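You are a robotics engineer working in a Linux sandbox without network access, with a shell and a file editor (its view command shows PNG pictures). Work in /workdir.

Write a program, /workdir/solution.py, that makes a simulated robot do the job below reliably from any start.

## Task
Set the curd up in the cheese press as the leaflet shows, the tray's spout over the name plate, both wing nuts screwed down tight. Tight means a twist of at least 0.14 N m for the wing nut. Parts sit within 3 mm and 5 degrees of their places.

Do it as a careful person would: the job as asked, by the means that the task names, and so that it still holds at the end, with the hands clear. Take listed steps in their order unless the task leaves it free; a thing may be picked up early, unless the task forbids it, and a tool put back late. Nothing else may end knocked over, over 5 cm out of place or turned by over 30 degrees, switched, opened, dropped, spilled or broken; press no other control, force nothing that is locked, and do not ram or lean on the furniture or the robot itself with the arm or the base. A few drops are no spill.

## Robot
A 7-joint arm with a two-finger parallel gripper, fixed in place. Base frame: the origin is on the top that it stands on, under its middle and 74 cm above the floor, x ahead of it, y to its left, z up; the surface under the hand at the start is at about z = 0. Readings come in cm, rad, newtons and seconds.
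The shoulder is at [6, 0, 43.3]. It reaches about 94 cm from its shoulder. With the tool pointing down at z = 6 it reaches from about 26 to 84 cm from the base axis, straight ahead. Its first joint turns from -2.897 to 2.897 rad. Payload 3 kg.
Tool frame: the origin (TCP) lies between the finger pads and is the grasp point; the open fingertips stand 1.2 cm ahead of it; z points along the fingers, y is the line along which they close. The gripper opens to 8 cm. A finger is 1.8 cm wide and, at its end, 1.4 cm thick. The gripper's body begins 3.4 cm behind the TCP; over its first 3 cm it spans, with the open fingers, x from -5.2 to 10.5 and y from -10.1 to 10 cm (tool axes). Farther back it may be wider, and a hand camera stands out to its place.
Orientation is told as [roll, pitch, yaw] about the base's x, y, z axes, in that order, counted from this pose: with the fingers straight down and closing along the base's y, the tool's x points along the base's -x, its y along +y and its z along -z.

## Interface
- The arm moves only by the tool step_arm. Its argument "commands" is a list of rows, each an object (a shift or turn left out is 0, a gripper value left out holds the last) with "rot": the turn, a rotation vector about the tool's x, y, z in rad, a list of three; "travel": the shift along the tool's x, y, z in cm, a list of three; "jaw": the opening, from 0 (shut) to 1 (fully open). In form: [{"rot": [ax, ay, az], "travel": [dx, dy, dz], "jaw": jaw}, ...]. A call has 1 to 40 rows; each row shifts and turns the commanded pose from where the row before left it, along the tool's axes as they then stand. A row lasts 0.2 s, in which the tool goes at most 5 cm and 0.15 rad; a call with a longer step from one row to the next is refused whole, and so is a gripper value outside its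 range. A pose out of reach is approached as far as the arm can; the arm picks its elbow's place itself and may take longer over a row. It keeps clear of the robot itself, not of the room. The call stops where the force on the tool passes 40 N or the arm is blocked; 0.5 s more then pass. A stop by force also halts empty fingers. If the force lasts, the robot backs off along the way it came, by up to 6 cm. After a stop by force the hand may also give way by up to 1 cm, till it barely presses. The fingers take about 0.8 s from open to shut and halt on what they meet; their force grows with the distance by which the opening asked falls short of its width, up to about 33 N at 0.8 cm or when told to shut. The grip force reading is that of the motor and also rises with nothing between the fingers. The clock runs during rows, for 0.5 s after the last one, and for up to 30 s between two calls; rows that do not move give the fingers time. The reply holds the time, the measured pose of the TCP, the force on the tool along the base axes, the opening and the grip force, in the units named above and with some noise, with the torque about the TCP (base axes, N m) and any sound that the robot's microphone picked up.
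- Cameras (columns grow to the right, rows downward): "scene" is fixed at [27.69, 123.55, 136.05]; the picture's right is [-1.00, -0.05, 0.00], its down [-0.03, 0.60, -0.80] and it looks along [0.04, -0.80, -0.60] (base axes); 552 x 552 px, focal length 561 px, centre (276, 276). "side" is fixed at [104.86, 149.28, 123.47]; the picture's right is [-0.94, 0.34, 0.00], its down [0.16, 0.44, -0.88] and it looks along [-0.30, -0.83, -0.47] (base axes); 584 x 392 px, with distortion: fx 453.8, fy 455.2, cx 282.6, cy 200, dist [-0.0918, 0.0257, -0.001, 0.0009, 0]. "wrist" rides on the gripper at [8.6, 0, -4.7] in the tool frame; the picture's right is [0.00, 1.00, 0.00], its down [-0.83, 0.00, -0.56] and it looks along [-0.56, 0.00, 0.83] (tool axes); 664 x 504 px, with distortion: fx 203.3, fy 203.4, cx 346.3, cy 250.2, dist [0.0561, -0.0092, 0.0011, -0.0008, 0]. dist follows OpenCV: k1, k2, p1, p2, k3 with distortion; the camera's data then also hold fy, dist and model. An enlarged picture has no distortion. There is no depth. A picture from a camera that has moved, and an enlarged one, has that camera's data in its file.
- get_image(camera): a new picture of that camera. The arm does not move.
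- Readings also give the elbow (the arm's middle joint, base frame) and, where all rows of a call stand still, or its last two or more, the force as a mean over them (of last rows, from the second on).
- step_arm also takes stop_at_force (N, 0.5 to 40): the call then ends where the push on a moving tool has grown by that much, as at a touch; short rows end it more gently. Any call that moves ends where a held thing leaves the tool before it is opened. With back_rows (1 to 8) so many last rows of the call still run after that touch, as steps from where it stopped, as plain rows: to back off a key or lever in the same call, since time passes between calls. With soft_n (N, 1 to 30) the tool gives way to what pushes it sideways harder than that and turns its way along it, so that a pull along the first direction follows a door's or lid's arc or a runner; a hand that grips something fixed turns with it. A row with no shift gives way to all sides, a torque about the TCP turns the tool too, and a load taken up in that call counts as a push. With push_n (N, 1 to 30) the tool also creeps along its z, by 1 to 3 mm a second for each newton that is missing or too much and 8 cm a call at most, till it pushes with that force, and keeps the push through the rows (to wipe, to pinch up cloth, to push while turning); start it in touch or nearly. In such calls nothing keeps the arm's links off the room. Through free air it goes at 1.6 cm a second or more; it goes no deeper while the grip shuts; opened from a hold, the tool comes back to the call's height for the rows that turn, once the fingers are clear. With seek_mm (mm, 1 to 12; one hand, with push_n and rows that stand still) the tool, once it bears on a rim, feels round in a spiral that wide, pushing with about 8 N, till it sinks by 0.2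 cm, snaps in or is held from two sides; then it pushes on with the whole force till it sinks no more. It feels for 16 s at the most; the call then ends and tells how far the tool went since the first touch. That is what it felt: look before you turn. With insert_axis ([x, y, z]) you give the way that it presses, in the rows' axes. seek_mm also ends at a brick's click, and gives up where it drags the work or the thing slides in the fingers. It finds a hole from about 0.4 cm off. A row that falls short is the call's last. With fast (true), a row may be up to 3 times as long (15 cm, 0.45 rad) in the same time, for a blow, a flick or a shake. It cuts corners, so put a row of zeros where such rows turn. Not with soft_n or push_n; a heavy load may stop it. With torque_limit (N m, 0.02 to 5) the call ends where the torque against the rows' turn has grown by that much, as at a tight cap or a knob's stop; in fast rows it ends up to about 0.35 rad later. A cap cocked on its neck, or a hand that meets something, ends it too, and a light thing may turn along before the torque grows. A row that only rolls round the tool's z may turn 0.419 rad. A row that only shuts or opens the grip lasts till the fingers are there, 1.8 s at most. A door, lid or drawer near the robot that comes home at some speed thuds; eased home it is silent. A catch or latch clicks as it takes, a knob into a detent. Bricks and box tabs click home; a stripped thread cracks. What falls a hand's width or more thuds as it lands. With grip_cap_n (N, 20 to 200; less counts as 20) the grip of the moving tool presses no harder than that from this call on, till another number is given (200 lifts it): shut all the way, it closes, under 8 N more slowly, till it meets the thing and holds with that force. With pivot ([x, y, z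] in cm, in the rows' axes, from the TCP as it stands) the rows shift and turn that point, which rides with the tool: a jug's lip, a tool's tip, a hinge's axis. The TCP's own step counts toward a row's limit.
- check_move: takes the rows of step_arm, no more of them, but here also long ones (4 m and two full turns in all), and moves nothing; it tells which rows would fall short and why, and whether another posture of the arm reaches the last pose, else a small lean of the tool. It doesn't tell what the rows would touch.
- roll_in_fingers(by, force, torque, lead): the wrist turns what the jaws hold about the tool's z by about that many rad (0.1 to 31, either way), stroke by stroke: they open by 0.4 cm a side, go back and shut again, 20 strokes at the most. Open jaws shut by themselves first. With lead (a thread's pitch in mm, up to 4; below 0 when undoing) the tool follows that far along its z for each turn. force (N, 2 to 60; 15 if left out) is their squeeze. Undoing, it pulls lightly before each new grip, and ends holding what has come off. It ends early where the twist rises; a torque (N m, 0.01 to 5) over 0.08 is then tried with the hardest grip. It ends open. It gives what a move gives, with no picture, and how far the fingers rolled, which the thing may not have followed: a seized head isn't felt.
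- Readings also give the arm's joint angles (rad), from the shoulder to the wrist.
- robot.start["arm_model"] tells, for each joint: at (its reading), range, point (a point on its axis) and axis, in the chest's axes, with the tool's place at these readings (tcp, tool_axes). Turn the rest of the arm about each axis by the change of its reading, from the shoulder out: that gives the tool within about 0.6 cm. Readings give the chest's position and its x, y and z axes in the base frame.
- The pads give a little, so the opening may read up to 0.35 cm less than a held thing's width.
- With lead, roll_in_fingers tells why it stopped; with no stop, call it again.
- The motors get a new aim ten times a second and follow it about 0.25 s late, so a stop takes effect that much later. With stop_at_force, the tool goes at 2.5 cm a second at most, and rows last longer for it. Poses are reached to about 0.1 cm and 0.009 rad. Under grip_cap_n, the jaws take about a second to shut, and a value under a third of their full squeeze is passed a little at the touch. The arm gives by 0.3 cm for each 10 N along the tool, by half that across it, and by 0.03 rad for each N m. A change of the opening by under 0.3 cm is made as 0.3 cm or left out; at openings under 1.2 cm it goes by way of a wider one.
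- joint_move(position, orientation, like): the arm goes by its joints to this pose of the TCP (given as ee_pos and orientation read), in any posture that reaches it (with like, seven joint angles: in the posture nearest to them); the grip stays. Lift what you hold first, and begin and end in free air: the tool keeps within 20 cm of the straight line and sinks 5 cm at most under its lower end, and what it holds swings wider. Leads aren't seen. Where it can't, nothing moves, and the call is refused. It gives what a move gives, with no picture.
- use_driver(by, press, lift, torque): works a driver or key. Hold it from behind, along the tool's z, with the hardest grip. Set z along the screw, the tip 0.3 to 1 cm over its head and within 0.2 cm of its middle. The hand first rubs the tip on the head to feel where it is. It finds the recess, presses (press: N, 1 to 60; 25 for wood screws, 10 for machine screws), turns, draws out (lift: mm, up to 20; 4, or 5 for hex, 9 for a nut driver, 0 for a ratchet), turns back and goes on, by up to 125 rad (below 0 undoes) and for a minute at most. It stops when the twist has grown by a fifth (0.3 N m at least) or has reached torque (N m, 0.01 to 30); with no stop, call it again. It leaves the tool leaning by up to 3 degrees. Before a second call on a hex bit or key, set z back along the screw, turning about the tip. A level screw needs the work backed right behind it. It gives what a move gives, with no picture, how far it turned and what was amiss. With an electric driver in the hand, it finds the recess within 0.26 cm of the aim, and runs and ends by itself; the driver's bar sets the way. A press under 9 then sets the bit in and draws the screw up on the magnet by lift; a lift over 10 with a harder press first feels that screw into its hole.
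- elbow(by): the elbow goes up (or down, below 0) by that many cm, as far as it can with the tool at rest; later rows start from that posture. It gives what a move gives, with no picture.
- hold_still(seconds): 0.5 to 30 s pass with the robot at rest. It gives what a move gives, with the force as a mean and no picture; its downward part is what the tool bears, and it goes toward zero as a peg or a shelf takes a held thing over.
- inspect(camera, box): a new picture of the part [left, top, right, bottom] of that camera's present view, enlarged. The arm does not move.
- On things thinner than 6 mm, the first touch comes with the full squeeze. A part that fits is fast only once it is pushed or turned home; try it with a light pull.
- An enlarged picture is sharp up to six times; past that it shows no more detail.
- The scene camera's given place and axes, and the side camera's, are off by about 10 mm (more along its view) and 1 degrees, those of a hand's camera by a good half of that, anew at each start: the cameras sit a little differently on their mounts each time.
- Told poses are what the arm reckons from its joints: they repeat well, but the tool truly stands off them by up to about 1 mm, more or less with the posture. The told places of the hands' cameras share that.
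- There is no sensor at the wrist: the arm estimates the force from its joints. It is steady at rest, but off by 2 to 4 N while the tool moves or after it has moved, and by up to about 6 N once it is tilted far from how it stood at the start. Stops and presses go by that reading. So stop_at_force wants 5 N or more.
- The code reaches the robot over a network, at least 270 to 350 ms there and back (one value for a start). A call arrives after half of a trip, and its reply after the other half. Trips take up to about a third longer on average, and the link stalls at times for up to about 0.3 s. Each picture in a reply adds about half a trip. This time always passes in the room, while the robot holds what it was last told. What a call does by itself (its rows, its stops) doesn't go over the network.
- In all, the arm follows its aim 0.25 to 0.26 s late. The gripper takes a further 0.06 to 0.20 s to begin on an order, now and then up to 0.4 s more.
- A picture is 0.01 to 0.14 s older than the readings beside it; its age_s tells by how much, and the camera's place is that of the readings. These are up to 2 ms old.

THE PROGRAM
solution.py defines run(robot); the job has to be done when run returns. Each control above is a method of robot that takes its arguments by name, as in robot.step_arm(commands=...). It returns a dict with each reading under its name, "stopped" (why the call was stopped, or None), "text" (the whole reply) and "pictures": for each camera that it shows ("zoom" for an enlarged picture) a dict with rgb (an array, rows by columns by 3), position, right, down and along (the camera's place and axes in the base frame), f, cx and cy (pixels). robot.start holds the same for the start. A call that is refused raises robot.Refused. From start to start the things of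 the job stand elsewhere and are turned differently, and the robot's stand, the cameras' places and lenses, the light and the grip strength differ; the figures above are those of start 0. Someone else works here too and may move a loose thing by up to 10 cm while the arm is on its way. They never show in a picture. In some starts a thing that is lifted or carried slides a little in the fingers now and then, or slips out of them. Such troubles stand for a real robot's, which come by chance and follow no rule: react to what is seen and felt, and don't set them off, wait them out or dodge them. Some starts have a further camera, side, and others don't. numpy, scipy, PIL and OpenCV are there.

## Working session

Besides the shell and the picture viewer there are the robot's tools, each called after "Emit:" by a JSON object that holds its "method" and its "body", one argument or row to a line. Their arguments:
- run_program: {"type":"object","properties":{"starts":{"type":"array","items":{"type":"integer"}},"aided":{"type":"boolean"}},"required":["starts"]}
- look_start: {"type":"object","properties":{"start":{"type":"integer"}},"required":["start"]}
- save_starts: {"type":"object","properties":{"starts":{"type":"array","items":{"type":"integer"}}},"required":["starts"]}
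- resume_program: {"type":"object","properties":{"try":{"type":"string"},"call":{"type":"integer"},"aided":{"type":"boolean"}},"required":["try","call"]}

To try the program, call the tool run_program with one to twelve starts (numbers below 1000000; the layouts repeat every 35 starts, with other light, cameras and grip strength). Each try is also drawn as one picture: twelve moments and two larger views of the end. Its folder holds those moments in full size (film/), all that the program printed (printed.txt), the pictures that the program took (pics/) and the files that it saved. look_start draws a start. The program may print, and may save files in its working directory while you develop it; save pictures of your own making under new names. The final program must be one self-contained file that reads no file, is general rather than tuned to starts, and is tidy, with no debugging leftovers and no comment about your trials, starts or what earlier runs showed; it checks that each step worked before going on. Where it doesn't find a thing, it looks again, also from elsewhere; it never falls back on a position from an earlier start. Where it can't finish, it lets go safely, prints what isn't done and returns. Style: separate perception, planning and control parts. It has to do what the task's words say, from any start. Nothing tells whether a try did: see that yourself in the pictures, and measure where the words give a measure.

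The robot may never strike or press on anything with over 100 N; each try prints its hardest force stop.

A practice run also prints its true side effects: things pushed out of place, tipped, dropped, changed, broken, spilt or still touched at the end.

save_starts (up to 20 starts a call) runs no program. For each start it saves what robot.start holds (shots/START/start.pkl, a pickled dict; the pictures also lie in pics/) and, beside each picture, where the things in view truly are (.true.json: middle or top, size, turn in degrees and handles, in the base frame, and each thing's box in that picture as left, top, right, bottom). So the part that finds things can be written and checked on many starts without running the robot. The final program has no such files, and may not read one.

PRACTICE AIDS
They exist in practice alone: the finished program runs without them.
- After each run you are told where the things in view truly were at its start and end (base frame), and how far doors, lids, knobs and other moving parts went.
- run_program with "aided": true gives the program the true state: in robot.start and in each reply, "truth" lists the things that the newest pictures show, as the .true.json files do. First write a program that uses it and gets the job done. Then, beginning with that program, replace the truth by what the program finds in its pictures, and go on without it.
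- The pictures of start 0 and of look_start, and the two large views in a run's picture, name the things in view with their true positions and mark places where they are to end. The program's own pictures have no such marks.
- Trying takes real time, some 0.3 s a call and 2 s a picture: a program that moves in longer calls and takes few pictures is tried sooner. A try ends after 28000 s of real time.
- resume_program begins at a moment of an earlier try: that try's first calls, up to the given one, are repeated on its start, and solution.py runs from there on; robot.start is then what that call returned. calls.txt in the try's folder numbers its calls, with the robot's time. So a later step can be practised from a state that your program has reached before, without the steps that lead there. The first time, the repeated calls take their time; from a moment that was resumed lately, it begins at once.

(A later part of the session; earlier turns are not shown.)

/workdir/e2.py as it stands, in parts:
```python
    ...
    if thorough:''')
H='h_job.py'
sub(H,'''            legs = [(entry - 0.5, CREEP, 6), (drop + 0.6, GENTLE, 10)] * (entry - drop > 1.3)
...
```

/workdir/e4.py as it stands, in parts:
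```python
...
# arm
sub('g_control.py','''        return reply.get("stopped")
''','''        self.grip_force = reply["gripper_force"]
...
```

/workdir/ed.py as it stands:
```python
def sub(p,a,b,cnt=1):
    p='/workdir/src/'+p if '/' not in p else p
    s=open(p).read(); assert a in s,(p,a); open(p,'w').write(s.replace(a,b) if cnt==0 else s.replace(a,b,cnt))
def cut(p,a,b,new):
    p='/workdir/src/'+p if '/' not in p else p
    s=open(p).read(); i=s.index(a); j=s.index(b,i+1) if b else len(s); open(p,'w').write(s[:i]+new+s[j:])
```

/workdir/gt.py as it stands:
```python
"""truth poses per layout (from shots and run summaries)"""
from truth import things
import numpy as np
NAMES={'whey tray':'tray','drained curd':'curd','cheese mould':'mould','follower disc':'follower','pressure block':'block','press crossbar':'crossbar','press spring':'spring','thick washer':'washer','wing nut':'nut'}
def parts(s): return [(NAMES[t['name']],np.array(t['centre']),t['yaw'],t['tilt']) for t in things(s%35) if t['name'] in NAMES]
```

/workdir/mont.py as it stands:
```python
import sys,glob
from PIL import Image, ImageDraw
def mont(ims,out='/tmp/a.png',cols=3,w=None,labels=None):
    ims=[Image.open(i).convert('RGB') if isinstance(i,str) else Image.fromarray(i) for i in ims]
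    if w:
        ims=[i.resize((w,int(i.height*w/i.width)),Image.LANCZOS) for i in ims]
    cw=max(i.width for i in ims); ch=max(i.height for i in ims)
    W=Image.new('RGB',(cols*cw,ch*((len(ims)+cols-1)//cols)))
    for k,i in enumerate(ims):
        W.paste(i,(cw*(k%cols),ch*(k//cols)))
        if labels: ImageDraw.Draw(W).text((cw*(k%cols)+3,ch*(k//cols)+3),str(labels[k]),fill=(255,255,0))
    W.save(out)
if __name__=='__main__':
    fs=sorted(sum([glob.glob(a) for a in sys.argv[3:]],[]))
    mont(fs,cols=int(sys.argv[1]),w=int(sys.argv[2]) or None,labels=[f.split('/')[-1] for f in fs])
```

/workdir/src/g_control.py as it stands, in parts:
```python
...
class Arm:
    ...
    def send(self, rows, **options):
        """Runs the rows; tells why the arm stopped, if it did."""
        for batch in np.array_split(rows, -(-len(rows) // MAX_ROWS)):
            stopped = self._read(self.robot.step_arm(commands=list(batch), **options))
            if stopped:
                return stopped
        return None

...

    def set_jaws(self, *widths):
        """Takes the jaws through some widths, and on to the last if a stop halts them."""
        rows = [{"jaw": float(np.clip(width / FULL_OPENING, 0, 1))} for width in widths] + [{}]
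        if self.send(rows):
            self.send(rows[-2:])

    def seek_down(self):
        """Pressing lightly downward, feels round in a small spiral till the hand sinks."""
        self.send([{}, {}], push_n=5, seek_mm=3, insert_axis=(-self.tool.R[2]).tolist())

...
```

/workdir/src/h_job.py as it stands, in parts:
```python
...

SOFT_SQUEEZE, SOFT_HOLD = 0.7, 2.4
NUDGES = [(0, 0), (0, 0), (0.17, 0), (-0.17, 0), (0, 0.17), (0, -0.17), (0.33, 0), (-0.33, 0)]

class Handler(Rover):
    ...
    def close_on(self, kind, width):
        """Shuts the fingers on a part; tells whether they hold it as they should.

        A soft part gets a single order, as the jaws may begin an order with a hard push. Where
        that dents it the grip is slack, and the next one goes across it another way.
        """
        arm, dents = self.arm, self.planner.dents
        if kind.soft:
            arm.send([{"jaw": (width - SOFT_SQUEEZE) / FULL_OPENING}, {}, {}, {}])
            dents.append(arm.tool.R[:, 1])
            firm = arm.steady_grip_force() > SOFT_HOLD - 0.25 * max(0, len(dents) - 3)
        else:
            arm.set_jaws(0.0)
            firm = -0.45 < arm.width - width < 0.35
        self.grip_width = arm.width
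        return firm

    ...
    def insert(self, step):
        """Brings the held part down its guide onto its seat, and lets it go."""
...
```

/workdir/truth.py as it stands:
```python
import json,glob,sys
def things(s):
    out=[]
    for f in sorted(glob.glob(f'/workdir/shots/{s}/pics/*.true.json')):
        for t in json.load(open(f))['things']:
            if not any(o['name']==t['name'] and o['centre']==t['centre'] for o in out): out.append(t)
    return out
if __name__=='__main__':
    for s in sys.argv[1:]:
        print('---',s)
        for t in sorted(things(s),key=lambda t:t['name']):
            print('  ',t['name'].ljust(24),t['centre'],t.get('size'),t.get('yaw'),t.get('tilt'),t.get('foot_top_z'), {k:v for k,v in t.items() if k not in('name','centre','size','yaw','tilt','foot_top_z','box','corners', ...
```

```bash
cd /workdir && cat src/h_screw.py src/i_run.py; cat devhooks.py
```

```text
# ======================================================================================
# Control: screwing the wing nuts down
# ======================================================================================

STROKE, WING_LAG = 210 * DEG, 40 * DEG
ROUND_HUB, CLEAR_OF_WINGS, OVER_NUT = 1.95, 5.2, 1.85
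NEAR_WASHER = WASHER_KIND.seat + 0.5 + 0.27
FAST, SLOW, INCH = 0.41, 0.08, 0.035
# The twist is read to about 0.15 N m, so the aim lies well over the 0.14 N m that is asked.
TIGHT = 0.55
BEARING = 5.0


class Screwer(Handler):
    """Turns a nut half a turn a stroke: the pads stand loosely round its hub and push its wings."""

    def nut_on(self, step):
        return Part(NUT_KIND, self.scene.press.pose @ self.scene.seated[step])

    def stroke_pose(self, nut, left):
        """The tool on a nut, with so much of the stroke still before it."""
        kinematics = self.kinematics
        yaw = (kinematics.azimuth(nut.pose.p) - (kinematics.low[6] + kinematics.high[6]) / 2
               - STROKE / 2 + left)
        return Pose(nut.pose.p + OVER_NUT * Z, tool_axes(yaw))

    def stroke_left(self, nut):
        left = heading(self.arm.tool.R) - heading(self.stroke_pose(nut, 0).R)
        return (left + 1) % (2 * np.pi) - 1

    def measure_nut(self, step):
        """With the open fingers round a nut, looks at it from both ends of a stroke."""
        arm, nut, views = self.arm, self.nut_on(step), []
        for left in sorted((0.0, STROKE), key=lambda left: abs(left - self.stroke_left(nut))):
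            arm.roll(self.stroke_left(nut) - left, FAST, CLEAR_OF_WINGS)
            views.append(self.look(padded(nut, 0.9)))
        score, seen = best(refit(nut.turned(R), views, (0.4,), slack(0.3, 0.3, 0.3, 15), (), 0.4)
                           for R in yaws(8, np.pi))
        if score < 0.4:
            raise Setback("the wing nut is not seen on its post")
        self.scene.note_seated(step, seen)

    def reach_round_nut(self, step):
        tool = self.stroke_pose(self.nut_on(step), 0.0)
        self.arm.set_jaws(CLEAR_OF_WINGS)
        self.travel(tool.shifted(3 * Z))
        if self.arm.feel(tool, GENTLE, 7):
            raise Setback("the fingers met something beside the wing nut")
        self.measure_nut(step)

    def stroke(self, step, pace):
        """One stroke; tells whether it ended with the nut tight.

        Wings that resist force the pads apart, so the grip force tells a real twist from noise.
        """
        arm, nut = self.arm, self.nut_on(step)
        wings = heading(nut.pose.R) - heading(self.stroke_pose(nut, 0).R)
        to_turn = (wings - WING_LAG - 0.2) % np.pi + 0.2
        left = min(to_turn + WING_LAG, STROKE)
        arm.roll(self.stroke_left(nut) - left, FAST, CLEAR_OF_WINGS)
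        arm.settle(self.stroke_pose(nut, left), 0.09)
        idle, jaws, tight = arm.torque[2], ROUND_HUB, False
        for _ in range(20):
            bearing = arm.grip_force > BEARING and jaws is None
            arm.roll(INCH if bearing else left, pace, jaws,
                     torque_limit=0.3 if pace < FAST else 0.6)
            left, jaws = self.stroke_left(nut), None
            tight = arm.grip_force > 2 * BEARING and arm.torque[2] - idle > TIGHT
            if tight or left < (-0.2 if arm.grip_force > BEARING else 0.05):
                break
        arm.set_jaws(CLEAR_OF_WINGS)
        turned = max(0.0, to_turn - left)
        self.scene.seated[step] = self.scene.press.pose.inv() @ Pose(
            nut.pose.p - Z * turned / (2 * np.pi) * THREAD_PITCH, turn(-Z * turned) @ nut.pose.R)
        return tight

    def leave_nut(self):
        self.arm.set_jaws(CLEAR_OF_WINGS)
        self.arm.follow([self.arm.tool.shifted(4 * Z)], 1.5)

    def run_down(self, step):
        """Spins a nut down till it is about to bear on its washer."""
        self.reach_round_nut(step)
        while self.scene.seated[step].p[2] > NEAR_WASHER:
            before = self.scene.seated[step].p[2]
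            for _ in range(5):
                if self.scene.seated[step].p[2] > NEAR_WASHER and self.stroke(step, FAST):
                    return self.leave_nut()
            expected = self.scene.seated[step].p[2]
            self.measure_nut(step)
            if before - expected > 0.2 > 2 * (before - self.scene.seated[step].p[2]):
                raise Setback("the wing nut does not follow the thread")
        return self.leave_nut()

    def tighten(self, step):
        self.reach_round_nut(step)
        if not any(self.stroke(step, SLOW) for _ in range(12)):
            raise Setback("the wing nut does not come tight")
        self.measure_nut(step)
        self.leave_nut()


# ======================================================================================
# Control: the job
# ======================================================================================

MOST_SETBACKS = 14


class Job(Screwer):
    def __init__(self, robot):
        super().__init__(robot)
        self.tightened = []

    def prepare(self):
        for _ in range(3):
            try:
                self.survey(self.find_press())
                return self.measure_press()
            except Setback as setback:
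                print("While looking round:", setback)
        raise GiveUp("the press could not be measured")

    def fetch(self, step):
        """Takes a part for a step from where it lies to its seat, laying it anew if need be."""
        scene, moves = self.scene, 0
        seat = seat_of(step, scene.press)
        noted = sorted((part for part in scene.loose if part.kind is step.kind),
                       key=lambda part: np.linalg.norm((part.middle - seat.p)[:2]) > 3)
        if not noted:
            raise Setback("none is in sight")
        part, views = self.examine(noted[0])
        if step.kind is not NUT_KIND and sits_in_place(step, part, scene.press):
            return scene.note_seated(step, part)
        for _ in range(12):
            transfer = self.planner.transfer(part, step, moves)
            if not transfer:
                self.planner.unreached.clear()
                self.make_room(part, step)
            elif not self.pick_up(step.kind, transfer.pick, views):
                part = min((p for p in scene.loose if p.kind is step.kind),
                           key=lambda p: np.linalg.norm(p.middle - part.middle))
            elif not transfer.to_seat:
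                part, views = self.examine(self.put_aside(transfer.put.part.axis[2] > 0.85))
                moves += 1
            elif step.kind is NUT_KIND:
                return scene.note_seated(step, self.insert(step))
            else:
                part, views = self.check_seat(step, self.insert(step).pose.R)
                if step in scene.seated:
                    return None
        raise Setback("it was not brought into a good grip")

    def make_room(self, part, step):
        """Moves aside a neighbour that keeps the hand from a part."""
        for rough in self.planner.in_the_way(part, step):
            neighbour, views = self.examine(rough)
            transfer = self.planner.relocation(neighbour, EASY)
            if transfer:
                if self.pick_up(neighbour.kind, transfer.pick, views):
                    self.put_aside(transfer.put.part.axis[2] > 0.85,
                                   [Body(KEPT_FREE, Pose(p.middle * (1, 1, 0)))
                                    for p in (part, neighbour)])
                return
        raise Setback("no way to take it was found")

    def carry_out(self, step, tight=False):
        """Works on a step till it is done, taking stock anew after each setback."""
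        self.planner.unreached.clear()
        for self.setbacks in range(MOST_SETBACKS):
            try:
                if self.setbacks:
                    self.recover(step)
                if step not in self.scene.seated:
                    self.fetch(step)
                if step.kind is NUT_KIND and (self.scene.seated[step].p[2] > NEAR_WASHER):
                    self.run_down(step)
                if tight:
                    self.tighten(step)
                    self.tightened.append(step)
                return
            except (Setback, self.arm.robot.Refused) as setback:
                print(f"Setback with the {step.kind.name}: {setback}")
        raise GiveUp(f"the {step.kind.name} gave too many setbacks")

    def free_hand(self):
        """Puts down what the hand holds, opens it and lifts it."""
        arm = self.arm
        if self.still_holds():
            self.put_aside(True)
        arm.set_jaws(min(max(arm.width + 1.0, 3.0), FULL_OPENING))
        arm.follow([self.kinematics.within_span(arm.tool.shifted(4 * Z), 0, FULL_STRETCH)])

    def recover(self, step):
        """Frees the hand and looks for the step's part: on its seat, then all round."""
        scene, seat = self.scene, seat_of(step, self.scene.press)
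        left_there = not self.still_holds() and np.linalg.norm((self.arm.tool.p - seat.p)[:2]) < 10
        self.free_hand()
        scene.seated.pop(step, None)
        scene.update()
        self.measure_press()
        if left_there or step.kind is NUT_KIND:
            score, part, _ = self.look_at_seat(step, seat.R)
            if score > SURE and sits_in_place(step, part, scene.press):
                return scene.note_seated(step, part)
            if score > 1.2 * SURE and scene.trust_in(part) > 0.6:
                scene.loose = scene.others(part) + [part]
                return None
        if self.setbacks % 3:
            return self.survey(slant=0.4 * (self.setbacks % 2 == 0))
        return self.survey(self.overview(self.kinematics.azimuth(scene.press.pose.p)), spread=1.25)

    def run(self):
        self.prepare()
        for step in LEAFLET_STEPS:
            self.carry_out(step)
        for step in reversed(NUT_STEPS):
            self.carry_out(step, tight=True)

    def left_to_do(self):
        seated = self.scene.seated if self.scene else ()
        return ([f"seat a {step.kind.name}" for step in LEAFLET_STEPS if step not in seated]
                + ["tighten a wing nut" for step in NUT_STEPS if step not in self.tightened])

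    def withdraw(self):
        """Lets go safely and takes the hand well clear."""
        arm = self.arm
        try:
            self.free_hand()
        except (Setback, arm.robot.Refused):
            if self.still_holds():
                arm.feel(arm.tool.shifted(-arm.tool.p[2] * Z), GENTLE, 6)
                self.let_go(self.grip)
        clear = arm.tool.shifted(Z * max(0, 34 - arm.tool.p[2]))
        arm.follow([self.kinematics.within_span(clear, *EASY_SPAN)])


def run(robot):
    job = Job(robot)
    try:
        job.run()
        print("The press is set up, and both wing nuts are tight.")
    except Exception as reason:
        print(f"Stopped: {reason}. Not done: {', '.join(job.left_to_do())}.")
    job.withdraw()


# ---- development hooks (not in the final build)
import pickle as _pk, time as _tm, os as _os, traceback as _tb
from PIL import Image as _Im, ImageDraw as _Dr
cv2.setNumThreads(1)
np.set_printoptions(precision=2, suppress=True, linewidth=200)
_D = dict(n=0, calls=0, t=0.0, k=0)
_print = print
def print(*a):
    with open('log.txt', 'a') as f: _print(f"[{_D['calls']}|{_D['t']:.0f}]", *a, file=f)
class _Spy:
    def __init__(s, r): s.r = r; s.start = r.start; s.Refused = r.Refused
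    def __getattr__(s, n):
        f = getattr(s.r, n)
        def g(**k):
            _D['calls'] += 1
            try: r = f(**k)
            except s.Refused as e: print('     REFUSED', n, str(e)[:160], np.round(k.get('position', 0), 1), _D.get('q'), np.array(k.get('like', 0))); raise
            if n == 'joint_move' and np.abs(np.array(r['joint angles']) - k['like']).max() > .35: print('     UNLIKE', np.array(k['like']), np.array(r['joint angles']), r['ee_pos'])
            _D['t'] = r.get('time', _D['t'])
            if r.get('stopped'): print('     STOP', r['stopped'].split(';')[0].replace('stopped in ', '').replace('the force on the tool changed by as much as was asked', 'F')[:90], r.get('ee_pos'), r.get('contact_force'))
            if 'joint angles' in r: _D['q'] = np.array(r['joint angles'])
            _D['text'] = r.get('text', '')
            if 'gripper_force' in r: _D['gf'] = r['gripper_force']
            if r.get('sound') or r.get('sounds') or 'heard' in r.get('text', ''): print('     SOUND', [l for l in r['text'].split('\n') if 'sound' in l or 'heard' in l])
            if n == 'check_move' and 'short' in r['text']: print('     check', r['text'][:200])
            return r
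        return g
def _ov(view, bodies, label, screens=()):
    im = np.ascontiguousarray((255 * np.clip(view.rgb / 255., 0, 1) ** .75).astype(np.uint8))
    for b, c in zip(bodies, [(255, 0, 255), (0, 255, 255)] * 9):
        (P,), T, (vis,) = b.shape.edges(b.pose.local([view.eye.p])); W = b.pose(P[vis])
        for u in view.project(W[view.shows(W, screens)]): cv2.circle(im, (int(u[0] * 16), int(u[1] * 16)), 18, c, -1, cv2.LINE_AA, 4)
    cv2.putText(im, f"{_D['calls']} {label}", (5, 28), 0, .9, (255, 255, 0), 2); _D['k'] += 1
    _Im.fromarray(im).save(f"ov_{_D['calls']:04d}_{_D['k'] % 10}_{label.split()[0]}.jpg", quality=85)
def _dump(name, **k):
    def enc(v):
        if isinstance(v, View): return ('View', {a: enc(b) for a, b in v.__dict__.items() if a not in ('screens', 'rgb')}, cv2.imencode('.png', v.rgb)[1], v.opening)
        if isinstance(v, Part): return ('Part', v.kind.name, v.pose.p, v.pose.R)
        if isinstance(v, Body): return ('Body', [n for n, s in globals().items() if s is v.shape][0], v.pose.p, v.pose.R)
        if isinstance(v, Pose): return ('Pose', v.p, v.R)
        if isinstance(v, list): return [enc(x) for x in v]
        return v
    _pk.dump({a: enc(b) for a, b in k.items()}, open(name, 'wb'))
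def _dec(v):
    if isinstance(v, list): return [_dec(x) for x in v]
    if isinstance(v, tuple) and v and isinstance(v[0], str):
        if v[0] == 'Pose': return Pose(*v[1:])
        if v[0] == 'Part': return Part([s.kind for s in LEAFLET_STEPS if s.kind.name == v[1]][0], Pose(*v[2:]))
        if v[0] == 'Body': return Body(globals()[v[1]], Pose(*v[2:]))
        if v[0] == 'View':
            w = View.__new__(View); w.__dict__.update({a: _dec(b) for a, b in v[1].items()}); w.rgb = cv2.imdecode(v[2], 1)
            w.screens = [Body(hand_shape(round(v[3], 1)), w.tool)]; return w
    return v
def _state(job):
    S = job.scene
    return dict(press=S.press, board=S.board, leaflets=S.leaflets, cloth=cv2.imencode('.png', np.uint8(S.cloth.heights * 20))[1], centre=S.cloth.centre, loose=S.loose,
                seated=[[LEAFLET_STEPS.index(s), p] for s, p in S.seated.items()], mount=job.arm.mount, grey=job.grey)
def _scene(d):
    S = Scene(d['press']); S.board, S.leaflets, S.loose = d['board'], d['leaflets'], d['loose']; S.cloth = Relief(d['centre']); S.cloth.heights[:] = cv2.imdecode(d['cloth'], 0) / 20
    S.seated = {LEAFLET_STEPS[i]: p for i, p in d['seated']}; S.update(); return S
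def _load(f): return {a: _dec(b) for a, b in _pk.load(open(f, 'rb')).items()}
def _desc(job, p):
    B = job.scene.press.pose; return f"{p.kind.name} at {B.local(p.middle)} axis {B.R.T @ p.pose.axis}"
def _wrap(owner, name):
    def deco(f):
        old = owner[name] if isinstance(owner, dict) else getattr(owner, name)
        new = lambda *a, **k: f(old, *a, **k)
        owner.__setitem__(name, new) if isinstance(owner, dict) else setattr(owner, name, new)
    return deco
@_wrap(View, '__init__')
def _(old, s, pic, tcp, opening, *a): s.opening = opening; old(s, pic, tcp, opening, *a)
@_wrap(Rover, 'look')
def _(old, s, *a, **k): v = old(s, *a, **k); _D['views'] = _D.get('views', [])[-5:] + [v]; return v
@_wrap(Rover, 'survey')
def _(old, s, *a, **k):
    old(s, *a, **k); print('SURVEY', [f"{p.kind.name[:3]}{s.scene.press.pose.local(p.middle)[:2].round()}" for p in s.scene.loose])
    _dump(f"survey_{_D['calls']}.pkl", views=_D['views'], **_state(s))
@_wrap(Rover, 'measure_press')
def _(old, s):
    old(s); P = s.scene.press; print('press', P.pose.p, round(rotvec(P.pose.R)[2] / DEG, 2), round(support(P, _D['views'][-2:], s.scene.stack, .4), 2))
@_wrap(Rover, 'examine')
def _(old, s, rough):
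    try: p, views = old(s, rough)
    except Setback:
        _dump(f"exam_{_D['calls']}.pkl", views=_D['views'][-3:], part=rough, **_state(s)); _ov(_D['views'][-1], [rough], 'notfound'); raise
    _dump(f"exam_{_D['calls']}.pkl", views=views, part=p, **_state(s))
    print(' exam', _desc(s, p), [round(float(likeness(p, [v], s.scene.screens)), 2) for v in views]); _ov(views[-1], [p], 'exam'); return p, views
@_wrap(Planner, 'transfer')
def _(old, s, part, step, *a):
    t = _tm.process_time(); r = old(s, part, step, *a)
    if r.pick: print(f"  plan seat={r.to_seat} {r.pick.cost:.1f}+{r.put.cost:.1f} tilt {angle(r.pick.tool.axis, -Z) / DEG:.0f}>{angle(r.put.tool.axis, -Z) / DEG:.0f} lean {angle(r.put.part.axis, Z) / DEG:.0f} grip {r.pick.grip.tool.p} w {r.pick.grip.width:.1f} cpu {_tm.process_time() - t:.0f}")
    return r
@_wrap(globals(), 'in_hand')
def _(old, e, view):
    sc, p = old(e, view); d = p.pose.twist_from(e.pose); T = view.tool.R.T
    print(f"  hand {sc:.2f} d {T @ (p.middle - e.middle)} rot {(T @ d[3:] / DEG).round(1)} w {view.opening}"); _ov(view, [p], 'hand')
    _dump(f"hand_{_D['calls']}.pkl", view=view, expected=e, part=p); return sc, p
@_wrap(Handler, 'sight_seat')
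def _(old, s, step):
    a = seat_of(step, s.scene.press); g = s.guide_for(step)[0]; r = old(s, step); print('  seat shift', r.p - a.p)
    _dump(f"seat_{_D['calls']}.pkl", view=_D['views'][-1], guide=g, held=s.held, **_state(s))
    if g.shape is not PRESS: _ov(_D['views'][-1], [g.placed(Pose(np.r_[r.p[:2], g.pose.p[2]], g.pose.R))], 'guide')
    return r
@_wrap(Handler, 'lower')
def _(old, s, tool, entry, drop):
    r = old(s, tool, entry, drop); print('  lower', r, s.arm.tool.p - tool.p, 'drop', round(drop, 2), 'F', s.arm.force); return r
@_wrap(Handler, 'look_at_seat')
def _(old, s, step, R):
    sc, p, views = old(s, step, R); _ov(views[-1], [p], 'seated', s.scene.screens); _dump(f"check_{_D['calls']}.pkl", views=views, part=p, **_state(s))
    print(f"  seat check {step.kind.name}: {sc:.2f} off {p.pose.p - seat_of(step, s.scene.press).p} tilt {angle(p.pose.axis, Z) / DEG:.1f}", 'ok' if sits_in_place(step, p, s.scene.press) else 'BAD'); return sc, p, views
@_wrap(Handler, 'close_on')
def _(old, s, kind, w):
    r = old(s, kind, w)
    if kind.soft or not r: print('  close', r, round(w, 2), s.arm.width, s.arm.grip_force, _D.get('steady') if kind.soft else '')
    return r
@_wrap(Arm, 'steady_grip_force')
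def _(old, s):
    a = s.width, s.grip_force; r = old(s); _D['steady'] = f'first {a} mean {r:.1f}'; return r
@_wrap(Arm, 'seek_down')
def _(old, s):
    a = s.tool.p; old(s); print('  SEEK', s.tool.p - a, _D['text'].split('\n')[0][:200])
@_wrap(Screwer, 'start_thread')
def _(old, s):
    z = s.arm.tool.p[2]; r = old(s); print('  thread', r, round(s.arm.tool.p[2] - z, 2), s.arm.force, s.arm.torque); return r
@_wrap(Screwer, 'measure_nut')
def _(old, s, step):
    a = s.nut_on(step)
    try: old(s, step)
    finally: _dump(f"nut_{_D['calls']}.pkl", views=_D['views'][-2:], part=a, **_state(s))
    b = s.nut_on(step); print(f"  nut {step.side} z {b.pose.p[2]:.2f} d {b.pose.p - a.pose.p} dyaw {((heading(b.pose.R) - heading(a.pose.R)) / DEG + 90) % 180 - 90:.0f} sup {support(b, _D['views'][-2:], (), .4):.2f} q {s.arm.joints}"); _ov(_D['views'][-1], [b], 'nut')
@_wrap(Screwer, 'stroke')
def _(old, s, step, pace):
    _D['loaded'] = []; r = old(s, step, pace)
    if r or len(_D['loaded']) > 2: print(f"   stroke {step.side} z {s.nut_on(step).pose.p[2]:.2f} {r} left {s.stroke_left(s.nut_on(step)) / DEG:.0f} T/w/gf {' '.join(_D['loaded'])}")
    return r
@_wrap(Arm, 'roll')
def _(old, s, *a, **k):
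    r = old(s, *a, **k); _D.setdefault('loaded', []).append(f"{s.torque[2]}/{s.width}/{_D['gf']}"); return r
@_wrap(Arm, 'follow')
def _(old, s, poses, *a, **k):
    q = s.joints; r = old(s, poses, *a, **k)
    if not r and len(poses) > 1 and not k and s.miss(poses[-1]) > 0.5:
        i = int(np.argmin([s.miss(p) for p in poses])); print(f'   SHORT {i}/{len(poses)} at', s.tool.p, 'miss', round(s.miss(poses[i]), 1), 'q', q, '>', s.joints, 'goal', poses[-1].p, [l for l in _D['text'].split('\n') if 'short' in l][:1])
    return r
@_wrap(Planner, 'route')
def _(old, s, a, b, *k):
    if _D.get('goal') is b: print('   REROUTE at', a[0].p, a[1], 'to', b[0].p, b[1], 'miss', round(a[0].apart_from(b[0]), 1))
    _D['goal'] = b; return old(s, a, b, *k)
@_wrap(Handler, 'pick_up')
def _(old, s, kind, pick, views):
    try: return old(s, kind, pick, views)
    except Setback:
        _dump(f"pick_{_D['calls']}.pkl", view=_D['views'][-1], views=list(views), part=Part(kind, pick.part), **_state(s)); raise
@_wrap(Job, 'carry_out')
def _(old, s, step, tight=False):
    if step not in s.scene.seated or tight: _dump(f"state_{_D['calls']}.pkl", **_state(s)); print('STEP', step.kind.name, step.side, 'tight' * tight, f'cpu {_tm.process_time():.0f}')
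    old(s, step, tight)
@_wrap(Job, 'run')
def _(old, s):
    try: old(s)
    except GiveUp: raise
    except Exception as e: print('CRASH', _tb.format_exc()[-1200:]); _print('CRASH', repr(e)); raise
@_wrap(Job, 'prepare')
def _(old, s):
    if not RESUME: return old(s)
    d = _load(RESUME); s.scene = _scene(d); s.planner = Planner(s.kinematics, s.scene); s.arm.mount, s.grey = d['mount'], d['grey']
@_wrap(globals(), 'run')
def _(old, robot):
    r = _Spy(robot)
    if RESUME:
        _D['calls'] = int(RESUME.split('_')[-1][:-4]); f = _os.path.dirname(RESUME) + '/start.pkl'
        st = _pk.load(open(f if _os.path.exists(f) else '/workdir/shots/%d/start.pkl' % (int(RESUME.split('start')[1].split('/')[0]) % 35), 'rb'))
        r.start = {**st, **robot.start, 'pictures': st['pictures'], 'chest position': st['chest position'], 'chest axes': st['chest axes']}
    _pk.dump({**r.start, 'pictures': {'wrist': r.start['pictures']['wrist']}}, open('start.pkl', 'wb'))
    try: old(r)
    except Exception as e: print(_tb.format_exc()[-1200:]); _print(repr(e))
    print('END cpu', round(_tm.process_time()))
```

```bash
cd /workdir && cat ed.py && cat > /tmp/e1.py <<'EOF'
import sys; sys.path.insert(0,'/workdir')
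from ed import *
sub('h_job.py','SOFT_SQUEEZE, SOFT_HOLD = 0.7, 2.4','SOFT_SQUEEZE, SOFT_HOLD = 0.61, 2.3')
sub('h_job.py','''            arm.send([{"jaw": (width - SOFT_SQUEEZE) / FULL_OPENING}, {}, {}, {}])
''','''            arm.send([{"jaw": (width - SOFT_SQUEEZE) / FULL_OPENING}, {}, {}, {}],
                     grip_cap_n=LIGHT_GRIP)
''')
sub('h_job.py','''            arm.set_jaws(0.0)
''','''            arm.set_jaws(0.0, grip_cap_n=FULL_GRIP)
''')
sub('h_job.py','''NUDGES = ''','''LIGHT_GRIP, FULL_GRIP = 20, 200
NUDGES = ''')
cut('g_control.py','    def set_jaws(self, *widths):','    def seek_down(self):','''    def set_jaws(self, width, **options):
        """Takes the jaws to a width, and on to it if a stop halts them."""
        rows = [{"jaw": float(np.clip(width / FULL_OPENING, 0, 1))}, {}]
        if self.send(rows, **options):
            self.send(rows)

''')
EOF
python3 /tmp/e1.py; grep -n "set_jaws" src/*.py; sed -n '/def set_jaws/,/def view/p' src/g_control.py; grep -n "grip_cap\|def step_arm" mock.py
```

```text
def sub(p,a,b,cnt=1):
    p='/workdir/src/'+p if '/' not in p else p
    s=open(p).read(); assert a in s,(p,a); open(p,'w').write(s.replace(a,b) if cnt==0 else s.replace(a,b,cnt))
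def cut(p,a,b,new):
    p='/workdir/src/'+p if '/' not in p else p
    s=open(p).read(); i=s.index(a); j=s.index(b,i+1) if b else len(s); open(p,'w').write(s[:i]+new+s[j:])
src/g_control.py:129:    def set_jaws(self, width, **options):
src/g_control.py:265:        arm.set_jaws(FULL_OPENING)
src/h_job.py:24:        arm.set_jaws(grip.opening)
src/h_job.py:44:            arm.set_jaws(grip.opening)
src/h_job.py:85:            arm.set_jaws(0.0, grip_cap_n=FULL_GRIP)
src/h_job.py:130:        arm.set_jaws(grip.release)
src/h_screw.py:47:        self.arm.set_jaws(CLEAR_OF_WINGS)
src/h_screw.py:73:        arm.set_jaws(CLEAR_OF_WINGS)
src/h_screw.py:80:        self.arm.set_jaws(CLEAR_OF_WINGS)
src/i_run.py:91:        arm.set_jaws(min(max(arm.width + 1.0, 3.0), FULL_OPENING))
    def set_jaws(self, width, **options):
        """Takes the jaws to a width, and on to it if a stop halts them."""
        rows = [{"jaw": float(np.clip(width / FULL_OPENING, 0, 1))}, {}]
        if self.send(rows, **options):
            self.send(rows)

    def seek_down(self):
        """Pressing lightly downward, feels round in a small spiral till the hand sinks."""
        self.send([{}, {}], push_n=5, seek_mm=3, insert_axis=(-self.tool.R[2]).tolist())

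    def view(self, points=None, most=6.0):
11:    def step_arm(s,commands,**o):
```

```bash
cd /workdir && sed -n '/STEP wing nut/,$p' runs/051_start131/log.txt | cut -c1-210 | head -120
```

```text
[429|847] STEP wing nut -1  cpu 130
[436|858]  exam wing nut at [-2.08 -9.18  2.02] axis [ 0.01  1.   -0.01] [0.6, 0.86]
[436|858]   plan seat=False 3.2+0.4 tilt 45>45 lean 90 grip [-0.39  0.62  0.34] w 3.8 cpu 6
[445|880]   close False 3.76 1.85 32.2 
[447|884] Setback with the wing nut: the fingers did not close on the wing nut as they should
[456|894] press [53.37  5.29 -0.04] -134.84 0.57
[460|905]   seat check wing nut: 0.03 off [-0.1  -0.06 -0.55] tilt 0.4 ok
[472|926] SURVEY ['win[26. -9.]', 'win[-2. -8.]']
[478|952]  exam wing nut at [25.95 -8.62  2.28] axis [-0. -0.  1.] [0.79, 0.8]
[478|952]   plan seat=True 3.9+0.2 tilt 10>10 lean 0 grip [-0.15  0.    1.54] w 1.6 cpu 1
[490|977]   hand 0.80 d [0.06 0.02 0.01] rot [0.8 0.3 0.4] w 1.62
[496|992]   hand 0.79 d [-0. -0.  0.] rot [ 0.1 -0.2  0. ] w 1.62
[496|992]   seat shift [0.01 0.   0.  ]
[500|1000]      STOP row 7: F [59.44, 11.2, 19.75] [-1.5, -0.4, 1.6]
[500|1000]   lower True [-0.01 -0.02  0.13] drop 0.0 F [-1.5 -0.4  1.6]
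[502|1005]      STOP row 4: F [59.23, 11.3, 19.7] [-6.1, 1.0, 1.8]
[502|1005]   thread True -0.05 [-6.1  1.   1.8] [0.15 0.1  0.07]
[513|1022]   nut -1 z 18.14 d [ 0.07 -0.   -0.  ] dyaw 5 sup 0.85 q [-0.45  0.47  0.63  2.21 -0.5   0.6  -2.27]
[534|1069]   nut -1 z 17.86 d [ 0.01  0.02 -0.02] dyaw -1 sup 0.81 q [-0.46  0.48  0.64  2.21 -0.51  0.6  -2.27]
[552|1107]   nut -1 z 17.62 d [ 0.   -0.02  0.  ] dyaw -1 sup 0.79 q [-0.44  0.48  0.62  2.21 -0.5   0.59 -2.27]
[554|1111] STEP wing nut 1  cpu 173
[565|1133]  exam wing nut at [-2.05 -7.96  2.29] axis [-0.35  0.89  0.28] [0.79, 0.83]
[565|1133]   plan seat=False 5.3+0.1 tilt 47>47 lean 74 grip [ 0.78 -1.6   0.61] w 1.6 cpu 4
[574|1154]      STOP row 5: F [48.44, 12.78, 4.25] [0.0, 0.5, 3.2]
[575|1156] Setback with the wing nut: the fingers met something on their way to the wing nut
[581|1163] press [53.39  5.3  -0.06] -135.26 0.71
[585|1170]   seat check wing nut: 0.03 off [0.01 0.09 0.06] tilt 1.7 ok
[597|1197] SURVEY ['win[-2. -8.]']
[603|1217]  exam wing nut at [-1.98 -7.96  2.23] axis [-0.35  0.89  0.28] [0.8, 0.74]
[603|1217]   plan seat=False 5.0+0.1 tilt 47>47 lean 74 grip [ 0.77 -1.61  0.6 ] w 1.6 cpu 6
[603|1217] Setback with the wing nut: no way to take it was found
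[609|1243] press [53.37  5.31 -0.06] -135.22 0.71
[613|1250]   seat check wing nut: 0.04 off [-0.01  0.09 -0.56] tilt 1.1 ok
[625|1272] SURVEY ['win[25. 31.]']
[627|1281] Setback with the wing nut: the wing nut is not where it was noted
[631|1290]    REROUTE at [66.68  6.72 23.78] [ 0.1   0.66  0.01  1.56 -0.    1.33  0.01] to [66.68  6.8  23.18] [ 0.11  0.67  0.    1.56 -0.    1.32  0.  ] miss 0.6
[631|1290]    REROUTE at [66.68  6.72 23.78] [ 0.1   0.66  0.01  1.56 -0.    1.33  0.01] to [66.68  6.8  23.18] [ 0.11  0.67  0.    1.56 -0.    1.32  0.  ] miss 0.6
[635|1296] press [53.36  5.3  -0.07] -135.01 0.61
[639|1304]   seat check wing nut: 0.04 off [-0.07 -0.11 -0.45] tilt 0.7 ok
[654|1335] SURVEY ['win[-2. -8.]']
[660|1354]  exam wing nut at [-2.11 -8.02  2.33] axis [-0.34  0.9   0.28] [0.55, 0.48]
[660|1354]   plan seat=False 4.6+0.1 tilt 47>47 lean 74 grip [ 0.93 -1.52  0.64] w 1.6 cpu 4
[669|1376]      STOP row 5: F [48.32, 12.76, 4.04] [0.6, 1.3, 2.9]
[670|1377]   close False 1.65 1.12 32.2 
[672|1381] Setback with the wing nut: the fingers did not close on the wing nut as they should
[678|1388] press [53.43  5.28 -0.1 ] -135.26 0.67
[682|1394]   seat check wing nut: 0.04 off [ 0.03 -0.33 -0.41] tilt 2.6 ok
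[694|1416] SURVEY ['win[-3. -8.]']
[700|1434]  exam wing nut at [-2.39 -8.27  2.43] axis [-0.68  0.62  0.4 ] [0.74, 0.71]
[700|1434]   plan seat=False 3.3+0.2 tilt 45>45 lean 66 grip [-0.62 -1.1   1.08] w 3.3 cpu 4
[710|1456]   close False 3.35 1.26 32.2 
[712|1459] Setback with the wing nut: the fingers did not close on the wing nut as they should
[720|1470] press [53.42  5.3  -0.07] -135.24 0.71
[724|1477]   seat check wing nut: 0.03 off [-0.01  0.02  0.03] tilt 1.8 ok
[736|1501] SURVEY ['win[-3. -8.]']
[740|1521]  exam wing nut at [-3.28 -7.81  2.87] axis [-0.91 -0.39 -0.13] [0.86, 0.84]
[740|1521]   plan seat=False 3.8+0.3 tilt 47>47 lean 98 grip [-0.08 -0.98  1.8 ] w 3.1 cpu 5
[748|1542]      STOP row 4: F [49.92, 14.17, 3.72] [0.5, 0.8, 1.6]
[749|1544] Setback with the wing nut: the fingers met something on their way to the wing nut
[757|1554] press [53.4   5.3  -0.07] -135.23 0.69
[761|1561]   seat check wing nut: 0.04 off [ 0.06  0.02 -0.03] tilt 0.5 ok
[776|1593] SURVEY ['win[-3. -8.]']
[782|1615]  exam wing nut at [-3.29 -7.77  2.83] axis [-0.91 -0.39 -0.13] [0.79, 0.85]
[782|1615]   plan seat=False 3.7+0.3 tilt 47>47 lean 97 grip [-0.39 -1.09  1.22] w 1.7 cpu 5
[790|1639]      STOP row 9: F [49.54, 13.87, 4.35] [1.1, 1.1, 2.6]
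[791|1640] Setback with the wing nut: the fingers met something on their way to the wing nut
[799|1650] press [53.4   5.33 -0.09] -135.21 0.67
[803|1658]   seat check wing nut: 0.04 off [ 0.08  0.07 -0.08] tilt 1.3 ok
[815|1680] SURVEY ['win[-3. -8.]']
[821|1703]  exam wing nut at [-3.01 -7.77  2.89] axis [-0.94 -0.32 -0.11] [0.85, 0.45]
[821|1703]   plan seat=False 5.5+0.1 tilt 29>29 lean 96 grip [ 0.68 -1.14  1.4 ] w 3.4 cpu 5
[836|1737]   hand 0.88 d [0.16 0.04 0.05] rot [0.4 3.8 0.5] w 3.25
[838|1748]      REFUSED joint_move it found no way there; nothing moved [48.7 13.5 14.6] [ 1.24  0.8  -0.5   2.46  1.15 -0.15  0.97] [ 0.96  0.68 -0.31  2.15  2.31 -0.42 -0.39]
[844|1759]   hand 0.89 d [-0.    0.    0.01] rot [ 0.  -0.1  0.4] w 3.25
[854|1779]  exam wing nut at [-20.76 -10.86   2.01] axis [-0.2   0.98 -0.  ] [0.87, 0.83]
[854|1779]   plan seat=False 2.9+0.9 tilt 40>32 lean 18 grip [0.21 0.68 1.6 ] w 4.1 cpu 3
[865|1803]   hand 0.93 d [-0.    0.01  0.04] rot [0.3 0.5 0.4] w 3.95
[869|1813]   hand 0.93 d [ 0.01 -0.   -0.01] rot [0.2 0.1 0.1] w 3.95
[879|1833]  exam wing nut at [-21.78 -12.11   2.28] axis [-0. -0.  1.] [0.77, 0.74]
[879|1833]   plan seat=True 0.7+0.2 tilt 0>0 lean 0 grip [0.   0.   1.55] w 1.6 cpu 0
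[890|1851]   hand 0.76 d [-0.02  0.02  0.06] rot [0.1 0.4 0.1] w 1.62
[895|1859]   hand 0.74 d [-0.02  0.    0.01] rot [ 0.1  0.  -0.3] w 1.62
[895|1859]   seat shift [0.   0.01 0.  ]
[900|1868]      STOP row 6: F [47.3, -0.77, 19.83] [-2.0, 0.5, 1.7]
[900|1868]   lower True [-0.04 -0.05  0.21] drop 0.0 F [-2.   0.5  1.7]
[902|1874]      STOP row 5: F [47.34, -0.6, 19.81] [0.7, 0.8, 0.6]
[902|1874]   thread True -0.02 [0.7 0.8 0.6] [-0.08  0.01  0.29]
[911|1887]   nut 1 z 18.13 d [ 0.   -0.04 -0.06] dyaw 1 sup 0.83 q [-0.18  0.11  0.16  2.68 -0.05  0.35 -2.58]
[936|1938]   nut 1 z 17.82 d [-0.   -0.03 -0.02] dyaw -2 sup 0.75 q [-0.2   0.12  0.17  2.68 -0.07  0.34 -2.57]
[953|1975]   nut 1 z 17.56 d [-0.01 -0.02 -0.  ] dyaw -1 sup 0.78 q [-0.23  0.12  0.2   2.68 -0.08  0.34 -2.56]
[955|1978] STEP wing nut 1 tight cpu 389
[962|1993]   nut 1 z 17.57 d [0.02 0.02 0.01] dyaw 0 sup 0.82 q [-0.63  0.15  0.57  2.68 -0.23  0.34 -2.45]
[964|1998]      STOP row 8: the torque grew by the amount asked [47.38, -0.65, 19.43] [-0.7, -0.2, 1.6]
[967|2010]    stroke 1 z 17.51 False left -0 T/w/gf 0.0/5.15/0.1 0.32/1.96/0.0 0.09/1.99/0.0
[977|2042]      STOP row 8: the torque grew by the amount asked [47.36, -0.69, 19.29] [-1.4, 0.0, 1.2]
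[978|2044]      STOP row 4: the torque grew by the amount asked [47.36, -0.72, 19.24] [-0.5, 0.2, 0.9]
[979|2045]      STOP row 2: the torque grew by the amount asked [47.37, -0.71, 19.24] [0.0, -0.2, 1.3]
[980|2046]      STOP row 2: the torque grew by the amount asked [47.37, -0.71, 19.24] [-1.2, 0.4, 1.4]
[981|2047]      STOP row 2: the torque grew by the amount asked [47.39, -0.68, 19.24] [0.3, 0.3, 2.6]
[982|2049]    stroke 1 z 17.41 True left 66 T/w/gf 0.15/5.15/0.1 0.16/1.96/0.1 0.77/2.04/17.5 0.78/2.02/16.6 0.76/1.99/17.9 1.04/1.88/28.9
[986|2054]   nut 1 z 17.40 d [-0.02 -0.01 -0.01] dyaw 1 sup 0.84 q [-0.54  0.15  0.48  2.68 -0.22  0.34 -2.47]
[988|2058] STEP wing nut -1 tight cpu 390
[995|2072]   nut -1 z 17.61 d [-0.04 -0.02  0.04] dyaw 0 sup 0.82 q [-0.47  0.5   0.65  2.21 -0.55  0.59 -2.24]
[1011|2132]      STOP row 18: the held thing left the tool [59.43, 11.31, 19.22] [-0.9, -0.2, 0.7]
[1013|2135]      STOP row 4: the torque grew by the amount asked [59.43, 11.31, 19.21] [-0.3, 0.9, 1.6]
[1014|2136]      STOP row 2: the torque grew by the amount asked [59.43, 11.31, 19.21] [0.8, -0.5, 1.6]
[1015|2137]      STOP row 2: the torque grew by the amount asked [59.42, 11.32, 19.21] [-0.4, 0.3, 1.0]
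[1016|2138]      STOP row 2: the torque grew by the amount asked [59.42, 11.33, 19.21] [-0.7, -0.3, 1.6]
[1017|2140]      STOP row 2: the torque grew by the amount asked [59.38, 11.32, 19.21] [-0.1, -0.6, 0.8]
[1018|2141]      STOP row 2: the torque grew by the amount asked [59.37, 11.33, 19.21] [0.0, -0.9, 0.9]
[1019|2142]      STOP row 2: the torque grew by the amount asked [59.37, 11.34, 19.21] [-0.2, -1.1, 1.8]
[1020|2143]      STOP row 2: the torque grew by the amount asked [59.36, 11.35, 19.21] [-0.1, 0.2, 1.0]
[1021|2144]      STOP row 2: the torque grew by the amount asked [59.36, 11.35, 19.21] [0.0, -0.4, 1.4]
[1022|2146]      STOP row 2: the torque grew by the amount asked [59.35, 11.36, 19.21] [0.7, -0.9, 2.2]
[1023|2147]      STOP row 2: the torque grew by the amount asked [59.35, 11.37, 19.21] [-0.3, -1.6, 1.4]
[1024|2148]      STOP row 2: the torque grew by the amount asked [59.35, 11.4, 19.2] [-0.1, -1.1, 1.6]
[1025|2150]    stroke -1 z 17.41 True left 130 T/w/gf 0.22/5.18/0.1 0.45/1.71/9.9 0.25/2.02/0.0 0.61/2.13/14.7 0.58/2.1/18.5 0.61/2.1/17.6 0.64/2.07/17.2 0.66/2.07/17.8 0.61/2.07/16.7 0.58/2.04/16.4 0.6/2.04/16
[1029|2155]   nut -1 z 17.40 d [-0.01  0.01 -0.01] dyaw 0 sup 0.81 q [ 0.26  0.39 -0.04  2.23  0.02  0.51  1.04]
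[1031|2159] The press is set up, and both wing nuts are tight.
[1034|2162] END cpu 392
```

```bash
cd /workdir && ls runs/051_start131/ov_04[3-4]* runs/051_start131/ov_05[6]* runs/051_start131/ov_07[04]* ; python3 mont.py 2 520 runs/051_start131/ov_0436*exam.jpg runs/051_start131/ov_0565*exam.jpg runs/051_start131/ov_0700*exam.jpg runs/051_start131/ov_0740*exam.jpg; cat t10.py; grep -l "" runs/*_start26/log.txt runs/*_start61/log.txt runs/*_start96/log.txt 2>/dev/null | xargs grep -c Setback
```

```text
runs/051_start131/ov_0436_2_exam.jpg
runs/051_start131/ov_0565_1_exam.jpg
runs/051_start131/ov_0700_9_exam.jpg
runs/051_start131/ov_0740_1_exam.jpg
# offline planning on the truth of all layouts
from dv import *
from truth import things
W=pickle.load(open('worlds.pkl','rb'))
K={s.kind.name:s.kind for s in LEAFLET_STEPS}
from gt import NAMES
def world(s,sign):
    T=things(s); bed=[t for t in T if t['name']=='cheese press bed']
    if not bed: return None
    B=Pose([*bed[0]['centre'][:2],0],turn(Z*bed[0]['yaw']*DEG)); S=Scene(Body(PRESS,B))
    w=W.get(s) or W[2]; P0=Pose(*w['press']); S.leaflets=[Body(LEAFLET,B@P0.inv()@Pose(*w['leaf']))]
    if s in W: S.cloth.heights[:]=w['cloth']
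    S.update()
    for t in T:
        if t['name'] not in NAMES: continue
        kind=[k for n,k in K.items() if NAMES[t['name']] in n][0]; c=np.array(t['centre']); tl=t['tilt']*DEG; R=turn(Z*t['yaw']*DEG); l=B.local(c)
        out=B.R@unit([np.sign(l[0])*(abs(l[0])>31),np.sign(l[1]+2)*(abs(l[1]+2)>13),0])
        if kind is NUT_KIND:
            a=[R@turn(X*tl*g) for g in (sign,-sign)]
            R=a[0] if abs(t['tilt']-90)<8 or not tl else max(a,key=lambda r:(r[:,2]@out)*np.sign(t['tilt']-90))
        elif t['tilt']>60: R=R@turn(X*tl)
        elif kind is CROSSBAR_KIND: R=max([R@turn(X*tl*g) for g in SIDES],key=lambda r:r[:,2]@out)
        elif tl: R=turn(np.cross(Z,out)*tl)@R
        p=Part(kind,Pose(c-R@kind.shape.middle,R)); p=laid_flat(p,S.ground) if t['tilt'] in(0,90) and laid_flat(p,S.ground) else p
        S.loose.append(p)
    if sum(p.kind is WASHER_KIND for p in S.loose)<2:
        S.loose=[p for p in S.loose if p.kind is not WASHER_KIND]+[Part(WASHER_KIND,B@Pose([x,1,2])) for x in(17,24)]
    return S
def apply(S,part,r):
    S.loose.remove(part)
    if r.to_seat: return None
    p=Part(part.kind,r.put.part)
    if angle(p.pose.axis,Z)<40*DEG: p=p.turned(swing(p.pose.axis,Z)); p=p.placed(p.pose.shifted(Z*(1.2-p.pose.p[2])))
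    else: p=p.turned(swing(p.pose.axis,unit(p.pose.axis*(1,1,0)))); p=laid_flat(p,S.ground) or p
    S.loose.append(p); return p
if __name__=='__main__':
  for s in map(int,sys.argv[2:]):
    S=world(s,int(sys.argv[1]))
    if not S: continue
    pl=Planner(Kinematics(pickle.load(open(f'shots/{s}/start.pkl','rb'))),S); o=''; t00=time.time()
    for step in LEAFLET_STEPS:
        ps=[p for p in S.loose if p.kind is step.kind]; e=''; 
        for rep in range(4):
            if not ps: break
            t0=time.time(); part=ps[0]; r=pl.transfer(part,step,rep)
            if not r.pick: e+='!!FAIL'; S.loose.remove(part); break
            if r.cost>3.5 or time.time()-t0>4 or not r.to_seat: e+=f'({r.pick.cost:.1f}+{r.put.cost:.1f})'+(f'[{time.time()-t0:.0f}s]' if time.time()-t0>4 else '')+('P' if r.pick.grip not in part.kind.grips else '')
            p=apply(S,part,r)
            if not p: break
            ps=[p]; e+=f'>{angle(r.put.part.axis,Z)/DEG:.0f}'
        if e: o+=' '+step.kind.name[:3]+e
        S.seated[step]=Pose([step.side*POST_X,0,step.kind.seat]); S.update()
    print(s,o,f'{time.time()-t00:.0f}s',flush=True)
runs/050_start26/log.txt:2
runs/031_start61/log.txt:11
runs/038_start96/log.txt:1
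runs/041_start96/log.txt:2
```

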